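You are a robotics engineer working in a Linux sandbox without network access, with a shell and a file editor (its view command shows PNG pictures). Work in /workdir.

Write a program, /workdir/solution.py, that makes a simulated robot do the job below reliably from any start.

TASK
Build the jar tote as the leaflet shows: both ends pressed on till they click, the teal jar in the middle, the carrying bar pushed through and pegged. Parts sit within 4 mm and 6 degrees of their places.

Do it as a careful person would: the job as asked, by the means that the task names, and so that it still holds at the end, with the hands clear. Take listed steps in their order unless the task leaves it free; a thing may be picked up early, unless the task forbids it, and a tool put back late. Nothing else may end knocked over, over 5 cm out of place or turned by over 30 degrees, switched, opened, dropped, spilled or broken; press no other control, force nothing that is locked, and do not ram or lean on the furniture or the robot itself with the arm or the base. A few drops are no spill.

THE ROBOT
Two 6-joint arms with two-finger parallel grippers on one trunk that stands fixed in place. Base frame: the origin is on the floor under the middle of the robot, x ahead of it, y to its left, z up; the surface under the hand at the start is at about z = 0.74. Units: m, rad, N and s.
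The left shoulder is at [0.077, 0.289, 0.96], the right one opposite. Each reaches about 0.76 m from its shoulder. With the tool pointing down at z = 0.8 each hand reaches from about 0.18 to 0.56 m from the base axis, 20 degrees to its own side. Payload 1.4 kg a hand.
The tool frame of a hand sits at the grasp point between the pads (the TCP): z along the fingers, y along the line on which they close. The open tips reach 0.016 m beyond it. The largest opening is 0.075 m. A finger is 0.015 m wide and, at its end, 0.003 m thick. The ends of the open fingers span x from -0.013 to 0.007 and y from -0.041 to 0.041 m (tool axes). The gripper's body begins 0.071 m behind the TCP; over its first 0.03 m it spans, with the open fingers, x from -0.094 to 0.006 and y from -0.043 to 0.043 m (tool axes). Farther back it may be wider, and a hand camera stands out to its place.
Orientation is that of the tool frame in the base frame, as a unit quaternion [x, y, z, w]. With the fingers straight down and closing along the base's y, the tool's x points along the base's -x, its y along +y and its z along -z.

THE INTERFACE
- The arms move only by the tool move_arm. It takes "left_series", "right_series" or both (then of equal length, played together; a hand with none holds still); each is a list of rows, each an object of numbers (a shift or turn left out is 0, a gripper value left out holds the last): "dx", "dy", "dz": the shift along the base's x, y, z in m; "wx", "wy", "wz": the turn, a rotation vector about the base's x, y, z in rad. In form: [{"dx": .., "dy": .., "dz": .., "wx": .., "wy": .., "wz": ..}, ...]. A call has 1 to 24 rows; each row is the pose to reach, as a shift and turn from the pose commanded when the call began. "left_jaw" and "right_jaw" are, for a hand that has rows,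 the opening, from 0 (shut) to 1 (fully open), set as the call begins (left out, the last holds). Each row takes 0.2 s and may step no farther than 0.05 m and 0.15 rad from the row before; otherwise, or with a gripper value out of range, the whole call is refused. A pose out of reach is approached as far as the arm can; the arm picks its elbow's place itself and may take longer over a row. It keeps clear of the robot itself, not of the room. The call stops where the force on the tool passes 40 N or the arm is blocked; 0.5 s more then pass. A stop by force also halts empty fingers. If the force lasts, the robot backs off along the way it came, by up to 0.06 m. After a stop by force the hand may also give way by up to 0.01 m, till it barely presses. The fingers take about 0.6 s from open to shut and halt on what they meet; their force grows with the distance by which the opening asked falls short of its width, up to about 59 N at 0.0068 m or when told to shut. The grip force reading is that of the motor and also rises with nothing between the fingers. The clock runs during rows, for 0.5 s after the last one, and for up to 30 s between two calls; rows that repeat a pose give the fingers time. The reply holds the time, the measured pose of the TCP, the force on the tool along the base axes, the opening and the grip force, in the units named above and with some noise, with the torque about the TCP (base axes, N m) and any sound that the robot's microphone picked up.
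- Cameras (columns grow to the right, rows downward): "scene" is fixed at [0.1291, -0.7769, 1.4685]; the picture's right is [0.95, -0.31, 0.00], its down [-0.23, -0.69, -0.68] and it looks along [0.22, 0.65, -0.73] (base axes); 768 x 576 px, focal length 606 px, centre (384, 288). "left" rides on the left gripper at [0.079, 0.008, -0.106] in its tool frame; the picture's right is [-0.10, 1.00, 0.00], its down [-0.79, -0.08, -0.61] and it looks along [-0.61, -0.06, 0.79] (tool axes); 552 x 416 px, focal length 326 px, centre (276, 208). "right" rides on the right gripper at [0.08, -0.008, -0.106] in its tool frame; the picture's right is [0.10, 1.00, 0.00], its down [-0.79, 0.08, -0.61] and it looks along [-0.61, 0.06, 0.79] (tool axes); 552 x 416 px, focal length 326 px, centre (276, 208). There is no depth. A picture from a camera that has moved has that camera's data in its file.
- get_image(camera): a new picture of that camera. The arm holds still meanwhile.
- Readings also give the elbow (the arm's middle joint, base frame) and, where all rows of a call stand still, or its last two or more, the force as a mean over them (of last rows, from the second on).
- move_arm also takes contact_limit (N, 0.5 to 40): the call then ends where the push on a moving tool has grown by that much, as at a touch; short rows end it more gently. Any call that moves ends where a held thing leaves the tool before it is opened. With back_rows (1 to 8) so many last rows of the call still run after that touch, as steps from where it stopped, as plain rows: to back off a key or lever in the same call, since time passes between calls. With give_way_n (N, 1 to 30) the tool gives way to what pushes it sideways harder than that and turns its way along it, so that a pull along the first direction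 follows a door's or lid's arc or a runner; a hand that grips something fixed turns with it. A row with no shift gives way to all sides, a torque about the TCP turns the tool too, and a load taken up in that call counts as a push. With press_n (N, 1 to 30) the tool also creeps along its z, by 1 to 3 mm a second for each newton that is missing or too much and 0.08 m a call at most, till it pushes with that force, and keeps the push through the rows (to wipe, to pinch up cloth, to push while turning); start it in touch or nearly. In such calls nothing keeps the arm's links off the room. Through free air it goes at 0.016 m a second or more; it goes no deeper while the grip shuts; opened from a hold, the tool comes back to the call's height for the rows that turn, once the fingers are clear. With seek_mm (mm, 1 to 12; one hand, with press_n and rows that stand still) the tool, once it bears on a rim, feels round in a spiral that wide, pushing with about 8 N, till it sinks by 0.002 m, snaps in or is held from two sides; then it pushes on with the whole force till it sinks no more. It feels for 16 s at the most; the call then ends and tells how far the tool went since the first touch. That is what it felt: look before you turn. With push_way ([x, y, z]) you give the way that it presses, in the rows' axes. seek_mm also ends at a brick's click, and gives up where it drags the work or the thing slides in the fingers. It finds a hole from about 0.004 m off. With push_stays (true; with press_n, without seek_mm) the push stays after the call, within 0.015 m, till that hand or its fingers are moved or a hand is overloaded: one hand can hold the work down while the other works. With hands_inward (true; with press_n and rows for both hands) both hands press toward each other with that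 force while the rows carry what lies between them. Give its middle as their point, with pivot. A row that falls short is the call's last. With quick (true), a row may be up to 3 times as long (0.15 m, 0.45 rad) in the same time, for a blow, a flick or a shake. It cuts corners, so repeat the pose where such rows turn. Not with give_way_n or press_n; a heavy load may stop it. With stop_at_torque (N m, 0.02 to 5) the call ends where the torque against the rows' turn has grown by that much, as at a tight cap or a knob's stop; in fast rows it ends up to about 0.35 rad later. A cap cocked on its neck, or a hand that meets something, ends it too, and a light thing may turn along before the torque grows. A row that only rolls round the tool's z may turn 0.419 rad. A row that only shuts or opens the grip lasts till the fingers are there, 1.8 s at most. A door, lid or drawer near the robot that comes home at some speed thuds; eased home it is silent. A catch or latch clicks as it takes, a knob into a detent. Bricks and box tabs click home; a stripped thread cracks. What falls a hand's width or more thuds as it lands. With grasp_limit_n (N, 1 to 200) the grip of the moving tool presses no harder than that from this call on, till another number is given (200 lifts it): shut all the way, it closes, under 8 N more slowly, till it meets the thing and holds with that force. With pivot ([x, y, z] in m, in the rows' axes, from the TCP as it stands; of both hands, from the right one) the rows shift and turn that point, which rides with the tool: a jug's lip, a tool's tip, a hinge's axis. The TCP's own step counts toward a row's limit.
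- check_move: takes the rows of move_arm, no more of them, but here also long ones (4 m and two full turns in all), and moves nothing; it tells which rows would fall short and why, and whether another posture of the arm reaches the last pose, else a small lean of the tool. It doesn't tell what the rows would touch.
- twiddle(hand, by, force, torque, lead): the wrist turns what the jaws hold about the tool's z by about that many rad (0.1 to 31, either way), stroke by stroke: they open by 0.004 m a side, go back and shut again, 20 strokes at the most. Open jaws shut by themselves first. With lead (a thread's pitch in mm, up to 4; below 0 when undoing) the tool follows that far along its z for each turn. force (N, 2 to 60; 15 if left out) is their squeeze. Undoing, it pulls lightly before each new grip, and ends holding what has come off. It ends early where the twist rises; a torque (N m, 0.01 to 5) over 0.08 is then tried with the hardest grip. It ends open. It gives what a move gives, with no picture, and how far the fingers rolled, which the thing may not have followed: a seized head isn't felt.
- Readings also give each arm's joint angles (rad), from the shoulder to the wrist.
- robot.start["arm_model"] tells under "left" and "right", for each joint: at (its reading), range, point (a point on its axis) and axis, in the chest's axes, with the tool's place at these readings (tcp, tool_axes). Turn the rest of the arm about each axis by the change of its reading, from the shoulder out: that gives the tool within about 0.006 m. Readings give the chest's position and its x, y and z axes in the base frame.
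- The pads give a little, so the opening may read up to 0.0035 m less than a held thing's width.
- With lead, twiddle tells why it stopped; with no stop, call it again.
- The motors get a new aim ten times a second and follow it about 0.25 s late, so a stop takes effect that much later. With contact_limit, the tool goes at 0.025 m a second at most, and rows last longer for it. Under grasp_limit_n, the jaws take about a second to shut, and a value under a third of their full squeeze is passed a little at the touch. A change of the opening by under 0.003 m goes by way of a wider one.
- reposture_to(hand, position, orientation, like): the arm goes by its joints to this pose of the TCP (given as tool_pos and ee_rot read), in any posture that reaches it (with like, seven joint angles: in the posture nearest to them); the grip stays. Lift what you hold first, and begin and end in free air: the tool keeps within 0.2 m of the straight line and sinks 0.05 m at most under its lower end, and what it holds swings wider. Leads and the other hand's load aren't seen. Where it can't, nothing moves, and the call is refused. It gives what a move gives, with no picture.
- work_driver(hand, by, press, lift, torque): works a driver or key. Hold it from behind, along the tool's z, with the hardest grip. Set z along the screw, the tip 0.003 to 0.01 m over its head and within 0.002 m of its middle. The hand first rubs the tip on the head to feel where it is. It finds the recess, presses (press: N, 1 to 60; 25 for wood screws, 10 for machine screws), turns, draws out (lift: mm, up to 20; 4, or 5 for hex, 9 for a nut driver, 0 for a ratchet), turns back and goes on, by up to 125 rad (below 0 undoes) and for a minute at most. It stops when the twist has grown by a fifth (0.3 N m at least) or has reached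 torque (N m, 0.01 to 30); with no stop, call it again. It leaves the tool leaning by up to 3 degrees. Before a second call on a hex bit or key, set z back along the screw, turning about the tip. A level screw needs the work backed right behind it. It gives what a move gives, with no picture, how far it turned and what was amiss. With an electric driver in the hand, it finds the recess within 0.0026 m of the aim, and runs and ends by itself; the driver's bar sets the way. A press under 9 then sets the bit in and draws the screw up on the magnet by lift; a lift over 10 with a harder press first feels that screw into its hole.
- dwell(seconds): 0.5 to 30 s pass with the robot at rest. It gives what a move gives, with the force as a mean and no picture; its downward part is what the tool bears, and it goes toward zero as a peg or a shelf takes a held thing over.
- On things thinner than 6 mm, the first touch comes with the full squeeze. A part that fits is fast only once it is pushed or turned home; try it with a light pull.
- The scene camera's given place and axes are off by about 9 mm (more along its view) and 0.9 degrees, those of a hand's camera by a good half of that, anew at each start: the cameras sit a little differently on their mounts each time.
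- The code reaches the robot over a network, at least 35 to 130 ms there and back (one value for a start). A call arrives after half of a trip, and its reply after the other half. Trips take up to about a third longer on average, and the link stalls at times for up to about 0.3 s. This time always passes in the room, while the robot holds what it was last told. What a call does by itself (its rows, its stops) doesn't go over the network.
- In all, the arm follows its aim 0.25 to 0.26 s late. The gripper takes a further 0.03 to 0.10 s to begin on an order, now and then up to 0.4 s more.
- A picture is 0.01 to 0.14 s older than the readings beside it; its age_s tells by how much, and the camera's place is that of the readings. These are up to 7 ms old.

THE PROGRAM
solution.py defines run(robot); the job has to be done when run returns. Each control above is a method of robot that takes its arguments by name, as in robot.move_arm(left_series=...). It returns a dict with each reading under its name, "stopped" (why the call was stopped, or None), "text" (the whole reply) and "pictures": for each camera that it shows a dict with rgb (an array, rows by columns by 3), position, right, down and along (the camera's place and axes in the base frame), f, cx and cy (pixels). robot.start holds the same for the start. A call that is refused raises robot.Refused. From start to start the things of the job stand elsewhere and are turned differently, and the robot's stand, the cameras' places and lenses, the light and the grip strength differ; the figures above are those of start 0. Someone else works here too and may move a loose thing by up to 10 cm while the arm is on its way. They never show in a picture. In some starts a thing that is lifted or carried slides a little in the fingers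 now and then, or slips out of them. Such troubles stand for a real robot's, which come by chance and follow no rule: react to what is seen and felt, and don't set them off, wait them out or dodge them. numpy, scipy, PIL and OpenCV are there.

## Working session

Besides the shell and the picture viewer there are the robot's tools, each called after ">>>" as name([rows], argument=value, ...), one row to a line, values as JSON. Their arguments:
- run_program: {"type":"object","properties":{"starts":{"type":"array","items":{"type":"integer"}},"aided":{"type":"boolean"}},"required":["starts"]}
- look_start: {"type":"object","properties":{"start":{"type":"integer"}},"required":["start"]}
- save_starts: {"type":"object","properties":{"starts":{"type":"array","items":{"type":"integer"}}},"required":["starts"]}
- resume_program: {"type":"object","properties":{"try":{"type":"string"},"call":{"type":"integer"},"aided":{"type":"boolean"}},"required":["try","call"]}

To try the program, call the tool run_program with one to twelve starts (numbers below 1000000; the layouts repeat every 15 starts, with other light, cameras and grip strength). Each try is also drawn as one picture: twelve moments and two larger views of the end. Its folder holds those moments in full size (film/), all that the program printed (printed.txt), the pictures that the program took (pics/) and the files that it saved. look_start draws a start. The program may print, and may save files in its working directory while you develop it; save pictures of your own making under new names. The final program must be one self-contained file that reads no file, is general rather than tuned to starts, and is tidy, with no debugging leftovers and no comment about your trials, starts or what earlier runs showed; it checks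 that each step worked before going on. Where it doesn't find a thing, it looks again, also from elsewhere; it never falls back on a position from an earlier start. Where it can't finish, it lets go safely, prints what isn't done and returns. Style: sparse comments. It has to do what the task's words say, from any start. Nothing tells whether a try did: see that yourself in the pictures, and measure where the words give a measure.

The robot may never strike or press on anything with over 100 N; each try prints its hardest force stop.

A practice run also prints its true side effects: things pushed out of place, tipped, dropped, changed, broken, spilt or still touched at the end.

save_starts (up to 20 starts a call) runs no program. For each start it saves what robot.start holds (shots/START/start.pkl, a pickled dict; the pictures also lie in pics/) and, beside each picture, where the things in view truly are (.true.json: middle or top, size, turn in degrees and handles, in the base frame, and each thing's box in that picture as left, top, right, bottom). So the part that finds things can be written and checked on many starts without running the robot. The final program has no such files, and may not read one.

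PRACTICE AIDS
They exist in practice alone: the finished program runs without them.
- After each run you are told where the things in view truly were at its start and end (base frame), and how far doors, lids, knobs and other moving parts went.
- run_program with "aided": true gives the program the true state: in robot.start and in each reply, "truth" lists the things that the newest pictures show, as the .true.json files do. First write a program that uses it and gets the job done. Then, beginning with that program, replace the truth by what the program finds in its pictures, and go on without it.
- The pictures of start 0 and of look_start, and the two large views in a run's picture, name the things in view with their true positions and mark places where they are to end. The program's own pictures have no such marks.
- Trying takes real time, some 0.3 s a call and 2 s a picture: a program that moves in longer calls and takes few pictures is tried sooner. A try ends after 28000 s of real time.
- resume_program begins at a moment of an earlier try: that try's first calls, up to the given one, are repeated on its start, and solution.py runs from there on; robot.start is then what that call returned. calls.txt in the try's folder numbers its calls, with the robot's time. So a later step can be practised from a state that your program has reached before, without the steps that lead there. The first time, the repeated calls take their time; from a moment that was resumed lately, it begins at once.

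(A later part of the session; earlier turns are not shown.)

View /workdir/runs/023_start8/film.png

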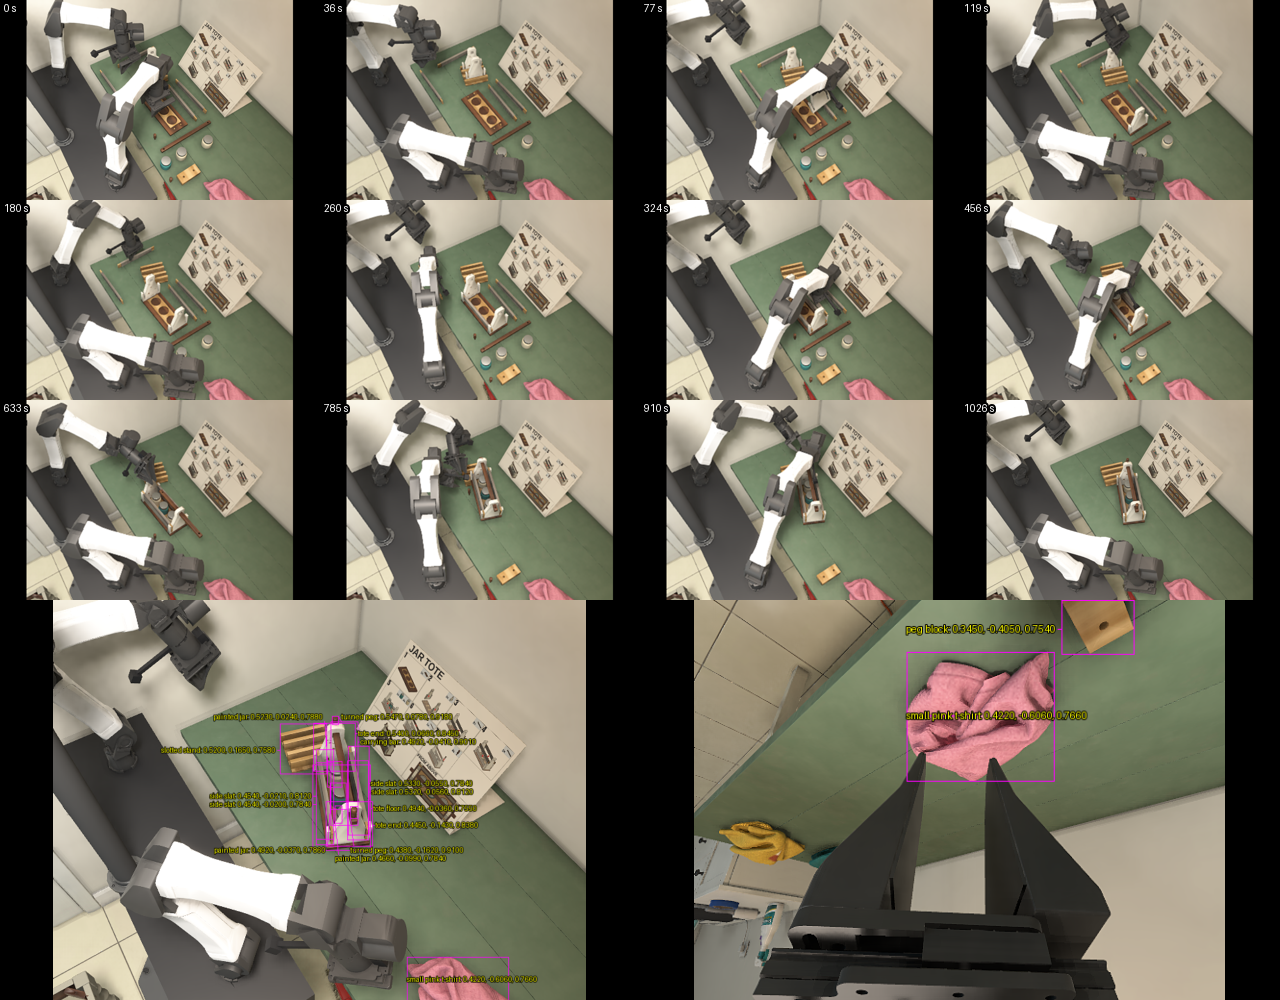

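```bash
cd /workdir; wc -l src/*.py; cat src/a_math.py src/b_chain.py src/c_shapes.py
```

```text
   116 src/a_math.py
    84 src/b_chain.py
   221 src/c_shapes.py
   288 src/d_view.py
   293 src/e_arm.py
   310 src/f_world.py
   145 src/g_find.py
   203 src/h_grasp.py
   306 src/i_skill.py
   136 src/j_job.py
  2102 total
"""Builds the jar tote: ends, slats, jars, carrying bar and pegs, each steered by the cameras."""
import functools
import itertools
from collections import namedtuple

import cv2
import numpy as np
from scipy.sparse.csgraph import dijkstra
from scipy.spatial import ConvexHull, KDTree
from scipy.spatial.distance import cdist
from scipy.spatial.transform import Rotation

MM = 0.001
DEG = np.pi / 180
TABLE = 0.74
HANDS = ("left", "right")
EX, EY, EZ = np.eye(3)


class Trouble(Exception):
    """A step did not work out; the job goes on from what can be seen."""


# ---------------------------------------------------------------- poses

def unit(v):
    v = np.asarray(v, float)
    return v / np.maximum(np.linalg.norm(v, axis=-1, keepdims=True), 1e-12)


def skew(v):
    return np.array([[0, -v[2], v[1]], [v[2], 0, -v[0]], [-v[1], v[0], 0]])


def rot(w):
    angle = float(np.sqrt(np.dot(w, w)))
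    if angle < 1e-9:
        return np.eye(3) + skew(w)
    k = skew(w) / angle
    return np.eye(3) + np.sin(angle) * k + (1 - np.cos(angle)) * k @ k


def rotvec(R):
    v = 0.5 * np.array([R[2, 1] - R[1, 2], R[0, 2] - R[2, 0], R[1, 0] - R[0, 1]])
    sine, cosine = np.sqrt(v @ v), 0.5 * (R[0, 0] + R[1, 1] + R[2, 2] - 1)
    if cosine < -0.95:
        return Rotation.from_matrix(R).as_rotvec()
    return v if sine < 1e-9 else v * np.arctan2(sine, cosine) / sine


def pose(p=(0, 0, 0), R=None):
    T = np.eye(4)
    T[:3, 3] = p
    if R is not None:
        T[:3, :3] = R
    return T


def flat(x, y, z, yaw):
    return pose((x, y, z), rot(EZ * yaw))


def inv(T):
    return pose(-T[:3, :3].T @ T[:3, 3], T[:3, :3].T)


def carry(T, points):
    return np.asarray(points) @ T[:3, :3].T + T[:3, 3]


def screw(twist):
    return pose(twist[:3] + skew(twist[3:]) @ twist[:3] / 2, rot(twist[3:]))


def unscrew(T):
    w = rotvec(T[:3, :3])
    return np.concatenate([np.linalg.solve(np.eye(3) + skew(w) / 2, T[:3, 3]), w])


def shifted(T, by):
    return pose(T[:3, 3] + by, T[:3, :3])


def turned(T, w, about=None):
    about = T[:3, 3] if about is None else about
    R = rot(w)
    return pose(about + R @ (T[:3, 3] - about), R @ T[:3, :3])


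def gap(A, B):
    """Shift and turn from pose A to pose B, along the axes of their common frame."""
    return np.concatenate([B[:3, 3] - A[:3, 3], rotvec(B[:3, :3] @ A[:3, :3].T)])


def stepped(T, step):
    return pose(T[:3, 3] + step[:3], rot(step[3:]) @ T[:3, :3])


def adjoint(T):
    A = np.zeros((6, 6))
    A[:3, :3] = A[3:, 3:] = T[:3, :3]
    A[:3, 3:] = skew(T[:3, 3]) @ T[:3, :3]
    return A


def yaw_of(v):
    return np.arctan2(v[1], v[0])


def wrap(angle, period=2 * np.pi):
    return (angle + period / 2) % period - period / 2


def norm(v):
    return np.linalg.norm(v, axis=-1)

# ---------------------------------------------------------------- kinematics

JOINTS = [0, 1, 3, 4, 5, 6]
HOME = np.array([0, 0, 1, 1, 1, 0]) * np.pi / 2
AXES = np.array([EZ, EY, EY, EY, EX, EZ])


def swing(axis, point, angles):
    k = skew(axis)
    angles = np.asarray(angles)[..., None, None]
    T = np.zeros(angles.shape[:-2] + (4, 4))
    T[..., :3, :3] = np.eye(3) + np.sin(angles) * k + (1 - np.cos(angles)) * (k @ k)
    T[..., :3, 3] = point - T[..., :3, :3] @ point
    T[..., 3, 3] = 1
    return T


class Chain:
    """One arm's joints, counted from the posture with the upper arm up and the tool down."""

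    def __init__(self, start, hand):
        model = start["arm_model"][hand]
        chest = pose(start["chest position"], np.transpose(start["chest axes"]))
        at = np.array(model["at"])[JOINTS]
        self.first = chest @ pose(model["tcp"], Rotation.from_matrix(np.transpose(model["tool_axes"])).as_matrix())
        moved, points, sense = np.eye(4), [], []
        for i, j in enumerate(JOINTS):
            axis, point = chest[:3, :3] @ unit(model["axis"][j]), carry(chest, model["point"][j])
            points.append(carry(moved, point))
            sense.append(np.sign(moved[:3, :3] @ axis @ AXES[i]))
            moved = moved @ swing(axis, point, HOME[i] - at[i])
        self.points = np.array(points)
        self.points[:, 1] = points[0][1]
        self.points[4:] = (points[5][0], points[0][1], points[4][2])
        self.home = pose((moved @ self.first)[:3, 3], np.diag([-1.0, 1.0, -1.0]))
        self.wrist = carry(inv(self.home), self.points[4])
        ends = (np.array(model["range"])[JOINTS].T - HOME) * sense
        self.low, self.high = ends.min(0), ends.max(0)

    def links(self, q):
        frames = [swing(AXES[0], self.points[0], q[..., 0])]
        for i in range(1, 6):
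            frames.append(frames[-1] @ swing(AXES[i], self.points[i], q[..., i]))
        return np.stack(frames, -3)

    def tool(self, q):
        return self.links(q)[..., 5, :, :] @ self.home

    def twists(self, q):
        """Each joint's motion as shift and turn about the base origin, one column a joint."""
        frames = self.links(q)
        axes = np.einsum("...jab,jb->...ja", frames[..., :3, :3], AXES)
        points = np.einsum("...jab,jb->...ja", frames[..., :3, :3], self.points) + frames[..., :3, 3]
        return np.concatenate([np.cross(points, axes), axes], -1).swapaxes(-1, -2)

    def weight(self, q, load=0.0):
        """Gravity torque on each joint."""
        frames, twists, p = self.links(q), self.twists(q), self.points
        lumps = [(1, 1.2, (p[1] + p[2]) / 2), (2, 1.0, (p[2] + p[3]) / 2), (3, 0.45, p[4] + 0.04 * EX),
                 (4, 0.4, p[4] - 0.035 * EZ), (5, 0.6, p[4] - 0.076 * EZ), (5, load, self.home[:3, 3])]
        torque = np.zeros(q.shape)
        for link, mass, point in lumps:
            at = frames[..., link, :3, :3] @ point + frames[..., link, :3, 3]
            rise = twists[..., 2, :] + twists[..., 3, :] * at[..., 1:2] - twists[..., 4, :] * at[..., :1]
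            torque[..., :link + 1] -= 9.81 * mass * rise[..., :link + 1]
        return torque

    def solve(self, T):
        """Joint angles for tool poses, NaN where the arm is too short."""
        planar = (self.points - self.points[0]) @ np.array([1, 0, 1j])
        upper, fore, hand = np.diff(planar[1:5])
        wrist = T[..., :3, :3] @ self.wrist + T[..., :3, 3] - self.points[0]
        turn = np.arctan2(wrist[..., 1], wrist[..., 0])
        R = swing(EZ, np.zeros(3), -turn)[..., :3, :3] @ T[..., :3, :3] @ self.home[:3, :3].T
        pitch = np.arctan2(R[..., 0, 2], R[..., 2, 2])
        span = norm(wrist[..., :2]) + 1j * wrist[..., 2] - planar[1] - hand * np.exp(-1j * pitch)
        cosine = (abs(span) ** 2 - abs(upper) ** 2 - abs(fore) ** 2) / (2 * abs(upper * fore))
        bend = np.arccos(np.clip(cosine, -1, 1))
        elbow = bend + np.angle(fore / upper)
        shoulder = np.angle((upper + fore * np.exp(-1j * elbow)) / span)
        q = np.stack([turn, shoulder, elbow, wrap(pitch - shoulder - elbow), -np.arcsin(np.clip(R[..., 1, 2], -1, 1)),
                      np.arctan2(R[..., 1, 0], R[..., 1, 1])], -1)
        return np.where((abs(cosine) < 1)[..., None], q, np.nan)

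# ---------------------------------------------------------------- shapes, drawn in millimetres

GREEN, DARK, LIGHT, WHITE, GREY, TEAL, BLACK, OTHER = range(8)


def circle(radius, z, x=0.0, y=0.0, sides=24):
    a = np.arange(sides) * 2 * np.pi / sides
    return np.c_[x + radius * np.cos(a), y + radius * np.sin(a), np.full(sides, z)]


def oblong(x0, x1, y0, y1, z):
    return [(x0, y0, z), (x1, y0, z), (x1, y1, z), (x0, y1, z)]


def mirrored(half):
    return half + [(-y, z) for y, z in half[::-1]]


class Shape:
    """Edges to match in pictures, and convex lumps that hide things and stand in the way."""

    def __init__(self):
        self.edges, self.lumps = [], []

    def loft(self, rings, paint, solid=True, bevel=0):
        """A skin over rings that run anticlockwise round its axis; clockwise ones make a hole."""
        rings = np.array(rings, float) * MM
        ahead = np.roll(rings, -1, 1)
        sides = unit(np.cross((ahead - rings)[:-1] + (ahead - rings)[1:], np.diff(rings, axis=0)))
        cap = np.broadcast_to(unit(rings[-1].mean(0) - rings[0].mean(0)), rings[:1].shape)
        faces = np.concatenate([-cap, sides, cap])
        for a, b, left, right in ((rings, ahead, faces[:-1], faces[1:]),
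                                  (rings[:-1], rings[1:], np.roll(sides, 1, 1), sides)):
            for row in np.concatenate([a, b, left, right], -1).reshape(-1, 12):
                self.edges.append(np.r_[row, paint, bevel * MM])
        if solid:
            step = 2 if rings.shape[1] > 12 else 1
            self.lumps += [(np.r_[a[::step], b[::step]], paint) for a, b in zip(rings, rings[1:])]
        return self

    def box(self, x0, x1, y0, y1, z0, z1, paint, bevel=0):
        return self.loft([oblong(x0, x1, y0, y1, z) for z in (z0, z1)], paint, bevel=bevel)

    def lathe(self, profile, paint, x=0.0, y=0.0, sides=24):
        return self.loft([circle(r, z, x, y, sides) for r, z in profile], paint)

    def bore(self, radius, z0, z1, paint, x=0.0, y=0.0):
        return self.loft([circle(radius, z, x, y)[::-1] for z in (z0, z1)], paint, solid=False)

    def plate(self, outline, half, paint, solid=True):
        return self.loft([[(x, y, z) for y, z in outline] for x in (-half, half)], paint, solid)

    def join(self, other, shift):
        self.edges += [row + np.r_[shift, shift, np.zeros(8)] for row in other.edges]
        self.lumps += [(points + shift, paint) for points, paint in other.lumps]
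        return self

    def done(self, spacing=0.005):
        edges = np.array(self.edges)
        pieces = np.ceil(norm(edges[:, 3:6] - edges[:, :3]) / 0.012).astype(int)
        self.group = np.repeat(np.arange(len(edges)), pieces)
        edges = edges[self.group]
        self.step = (edges[:, 3:6] - edges[:, :3]) / pieces[self.group, None]
        self.start = edges[:, :3] + self.step * np.concatenate([np.arange(n) for n in pieces])[:, None]
        self.left, self.right, self.paint = edges[:, 6:9], edges[:, 9:12], edges[:, 12].astype(int)
        self.sharp, self.bevel = (self.left * self.right).sum(1) < 0.6, edges[:, 13]
        hulls = [ConvexHull(points) for points, _ in self.lumps]
        planes = [np.unique(np.round(hull.equations, 6), axis=0) for hull in hulls]
        most = max(map(len, planes))
        self.planes = np.array([np.r_[p, np.repeat(p[:1], most - len(p), 0)] for p in planes])
        self.corners = np.unique(np.concatenate([points for points, _ in self.lumps]), axis=0)
        self.low, self.high = self.corners.min(0), self.corners.max(0)
        self.middle, self.radius = (self.low + self.high) / 2, norm(self.high - self.low) / 2
        self.bounds = np.c_[np.r_[np.eye(3), -np.eye(3)], np.r_[-self.high, self.low]][None]
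        self.sprinkle(hulls, spacing)
        return self

    def sprinkle(self, hulls, spacing):
        rng, dots = np.random.default_rng(0), []
        for hull, (_, paint) in zip(hulls, self.lumps):
            corners = hull.points[hull.simplices]
            area = norm(np.cross(corners[:, 1] - corners[:, 0], corners[:, 2] - corners[:, 0]))
            face = rng.choice(len(area), int(hull.area / spacing ** 2) + 1, p=area / area.sum())
            points = np.einsum("nc,ncd->nd", rng.dirichlet([1, 1, 1], len(face)), corners[face])
            dots.append(np.c_[points, hull.equations[face, :3], np.full(len(face), paint)])
        dots = rng.permutation(np.concatenate(dots))
        dots = dots[self.distance(dots[:, :3] + 0.2 * MM * dots[:, 3:6]) > 0]
        self.dots, self.normals, self.dot_paint = dots[:, :3], dots[:, 3:6], dots[:, 6].astype(int)
        cloud = np.r_[self.corners, self.dots]
        self.tree, self.spacing = KDTree(cloud), spacing
        chosen, apart = [], norm(cloud - self.middle)
        for _ in range(48):
            chosen.append(cloud[apart.argmax()])
            apart = np.minimum(apart, norm(cloud - chosen[-1]))
        self.probes = np.array(chosen)

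    def distance(self, points):
        planes = self.planes.reshape(-1, 4)
        return (points @ planes[:, :3].T + planes[:, 3]).reshape(-1, *self.planes.shape[:2]).max(2).min(1)

    def apart(self, points):
        """The distance, truer off edges and corners than the planes alone give it."""
        planes = self.distance(points)
        rounded = np.sqrt(np.maximum(self.tree.query(points)[0] ** 2 - 2 * self.spacing ** 2, 0))
        return np.where(planes > 0, np.maximum(planes, rounded), planes)

    def hides(self, eye, points, grow):
        hidden = np.ones(len(points), bool)
        for planes in (self.bounds, self.planes):
            outside = planes[..., :3] @ eye + planes[..., 3] - grow
            rate = ((points[hidden] - eye) @ planes.reshape(-1, 4)[:, :3].T).reshape(-1, *outside.shape) + 1e-12
            t = -outside / rate
            hidden[hidden] = (np.where(rate < 0, t, 0).max(2) < np.where(rate > 0, t, 1).min(2)).any(1)
            if not hidden.any():
                break
        return hidden


class Cluster:
    """Shapes, each at its place, that are matched in pictures as one."""

    def __init__(self, members):
        self.members = [(shape, inv(T)) for shape, T in members]
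        for name in ("start", "dots", "probes"):
            setattr(self, name, np.concatenate([carry(T, getattr(shape, name)) for shape, T in members]))
        for name in ("step", "left", "right", "normals"):
            setattr(self, name, np.concatenate([getattr(shape, name) @ T[:3, :3].T for shape, T in members]))
        for name in ("paint", "sharp", "bevel", "dot_paint"):
            setattr(self, name, np.concatenate([getattr(shape, name) for shape, _ in members]))
        self.group = np.concatenate([shape.group + 600 * i for i, (shape, _) in enumerate(members)])
        mixed = np.random.default_rng(0).permutation(len(self.dots))[:4000]
        self.dots, self.normals, self.dot_paint = self.dots[mixed], self.normals[mixed], self.dot_paint[mixed]
        self.middle = (self.probes.min(0) + self.probes.max(0)) / 2
        self.radius = norm(self.probes - self.middle).max() + 0.005

    def hides(self, eye, points, grow):
        hidden = np.zeros(len(points), bool)
        for shape, back in self.members:
            if not hidden.all():
                hidden[~hidden] = shape.hides(carry(back, eye), carry(back, points[~hidden]), grow)
        return hidden


G = dict(f_x=130, f_y=55, f_b=1.4, s_b=0.5, b_b=0.7, pb_b=0.7, b_h=7.85, b_l=147, f_t=12, i_x=101, i_y=33, i_z=17.5, w_r=26.4, w_x=68, p_x=115, p_y=20, p_r=2.9, p_z=22,
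         e_w=39.45, e_sz=67.5, e_hw=21.9, e_nz=124.5, e_cz=163, e_cw=14.2, e_h=8.9, e_hz=146.1, e_pi=46.7, e_pz=71.8, e_pc=1.3, e_pcz=2.5, e_s0=14, e_t=7.9,
         s_x=105.9, s_t=2.95, s_y=5.9, b_x=133.1, b_r=3.5, b_z=7.65, j_l=21.35, j_lz=49, j_sz=40, j_n=20.6, j_nz=48.5, j_b=5.3, j_bz=4.1,
         g_r=3.0, g_z=22, g_z2=29.5, g_z3=34, g_z4=40, g_w=5.25, g_c=1.8, g_cz=2.2, g_t=1.3, g_tz=1.5, st_a=35, st_g=8.8, st_w=12, st_b=7.5, pb_y=27, pb_r=4.3)


SEATS = {"end": np.array([(-35, 0, 7.5), (35, 0, 7.5)]) * MM, "peg": np.array([(0, -27, 6), (0, 27, 6)]) * MM}


def make_shapes(G=G):
    g = type("g", (), G)
    floor = Shape().box(-g.f_x, g.f_x, -g.f_y, g.f_y, 0, g.f_t, DARK, g.f_b).box(-g.i_x, g.i_x, -g.i_y, g.i_y, g.f_t, g.i_z, LIGHT)
    for x in (-g.w_x, 0, g.w_x):
        floor.bore(g.w_r, g.f_t, g.i_z, LIGHT, x)
    for x, y in itertools.product((-g.p_x, g.p_x), (-g.p_y, g.p_y)):
        floor.lathe([(g.p_r, g.f_t), (g.p_r, g.p_z), (1, 23)], LIGHT, x, y, 12)

    post = [(55, 0), (55, g.e_pz), (g.e_pi + g.e_pc, g.e_pz), (g.e_pi, g.e_pz - g.e_pcz), (g.e_pi, g.e_s0)]
    body, head = [(g.e_w, g.e_s0), (g.e_w, g.e_sz), (g.e_hw, g.e_nz)], [(g.e_hw, g.e_cz), (g.e_cw, 171)]
    under, over = g.e_hz - g.e_h, g.e_hz + g.e_h
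    end = Shape().plate(mirrored(post + body + head), g.e_t, WHITE, solid=False)
    end.plate(mirrored([(-g.e_h, under), (-g.e_h, over)]), g.e_t, WHITE, solid=False)
    cheek = [(g.e_h, under), (g.e_hw, under), (g.e_hw, over), (g.e_h, over)]
    for outline in (mirrored([(55, 0), (55, g.e_s0)]), mirrored(body), mirrored([(g.e_hw, g.e_nz), (g.e_hw, under)]),
                    mirrored([(g.e_hw, over)] + head), post, cheek, np.multiply(post, (-1, 1)), np.multiply(cheek, (-1, 1))):
        end.lumps += Shape().plate(outline, g.e_t, WHITE).lumps

    slat = Shape().box(-g.s_x, g.s_x, -g.s_y, g.s_y, 0, 28, GREY, g.s_b)
    slat.box(-127, -g.s_x, -g.s_t, g.s_t, 0, 28, LIGHT).box(g.s_x, 127, -g.s_t, g.s_t, 0, 28, LIGHT)
    bar = Shape().box(-g.b_l, g.b_l, -g.b_h, g.b_h, -g.b_h, g.b_h, DARK, g.b_b).bore(g.b_r, -g.b_z, g.b_z, DARK, -g.b_x).bore(g.b_r, -g.b_z, g.b_z, DARK, g.b_x)
    peg = Shape().lathe([(g.g_r - g.g_t, 0), (g.g_r, g.g_tz), (g.g_r, g.g_z)], DARK, sides=16)
    peg.lathe([(7, g.g_z), (7, g.g_z2), (g.g_w, g.g_z3), (7, g.g_z4), (7, 53 - g.g_cz), (7 - g.g_c, 53)], DARK, sides=16)
    stand = Shape().box(-65, 65, -65, 65, 0, g.st_b, LIGHT)
    for x in (-g.st_a - g.st_g - g.st_w, -g.st_a + g.st_g, g.st_a - g.st_g - g.st_w, g.st_a + g.st_g):
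        stand.box(x, x + g.st_w, -65, 65, g.st_b, 36, LIGHT)
    block = Shape().box(-22.5, 22.5, -50, 50, 0, 28, LIGHT, g.pb_b)
    block.bore(g.pb_r, 6, 28, LIGHT, y=-g.pb_y).bore(g.pb_r, 6, 28, LIGHT, y=g.pb_y)
    shapes = dict(floor=floor, end=end, slat=slat, bar=bar, peg=peg, stand=stand, block=block)
    shapes["full stand"] = Shape().join(stand, np.zeros(3)).join(end, SEATS["end"][0]).join(end, SEATS["end"][1])
    for kind, paint in (("jar", WHITE), ("teal jar", TEAL)):
        shapes[kind] = Shape().lathe([(25 - g.j_b, 0), (25, g.j_bz), (25, g.j_sz), (g.j_n, g.j_nz)], paint, sides=32)
        shapes[kind].lathe([(g.j_l, g.j_lz), (g.j_l, 60)], GREY, sides=32)
    return {kind: shape.done(0.002 if kind == "peg" else 0.005) for kind, shape in shapes.items()}


SHAPES = make_shapes()

# A finger's cross sections: back and front in the tool's x, inner and outer face, height along the tool's z.
FINGER = np.array([(-66, 7.4, 3.5, 22.8, -48), (-27.9, 7.2, 0.7, 7.5, -10.8), (-5.5, 7.1, 0.1, 2.8, 16)])
PALM = Shape().box(-95, 7, -64, 64, -92, -48, BLACK).done(0.03)


def fingers(opening):
    """Both fingers at an opening in millimetres."""
    half, shape = opening / 2, Shape()
    shape.loft([oblong(x0, x1, half + y0, half + y1, z) for x0, x1, y0, y1, z in FINGER], BLACK)
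    shape.loft([oblong(x0, x1, -half - y1, -half - y0, z) for x0, x1, y0, y1, z in FINGER], BLACK)
    return shape.done(0.008)


@functools.lru_cache(maxsize=64)
def hand_balls(opening):
    """Balls, as centre and radius in the tool's frame, that fill a hand; the fingers' come last."""
    half = opening / 2
    balls = [(85, 0, -118, 22)] + [(x, 0, -126, 11) for x in (55, 35, 15, -5)]
    balls += [(-44, 0, z, 31) for z in (-105, -135, -165)] + [(-80, 0, -100, 19)]
    balls += [(x, y, -72, 19) for x in (-78, -44, -10) for y in (-32, 0, 32)]
    balls += [(x, y, -55, 11) for x in np.linspace(-86, -2, 5) for y in (-half - 17, half + 17)]
    for z, count in ((13.5, 2), (5, 3), (-4, 3), (-14, 3), (-26, 3), (-40, 3)):
        back, front, inner, outer = (np.interp(z, FINGER[:, 4], column) for column in FINGER.T[:4])
        radius = max(2.5, (outer - inner) / 2)
        for x, side in itertools.product(np.linspace(back + radius, front - radius, count), (-1, 1)):
            balls.append((x, side * (half + outer - radius), z, radius))
    return np.array(balls) * MM


FINGER_BALLS = 34
```

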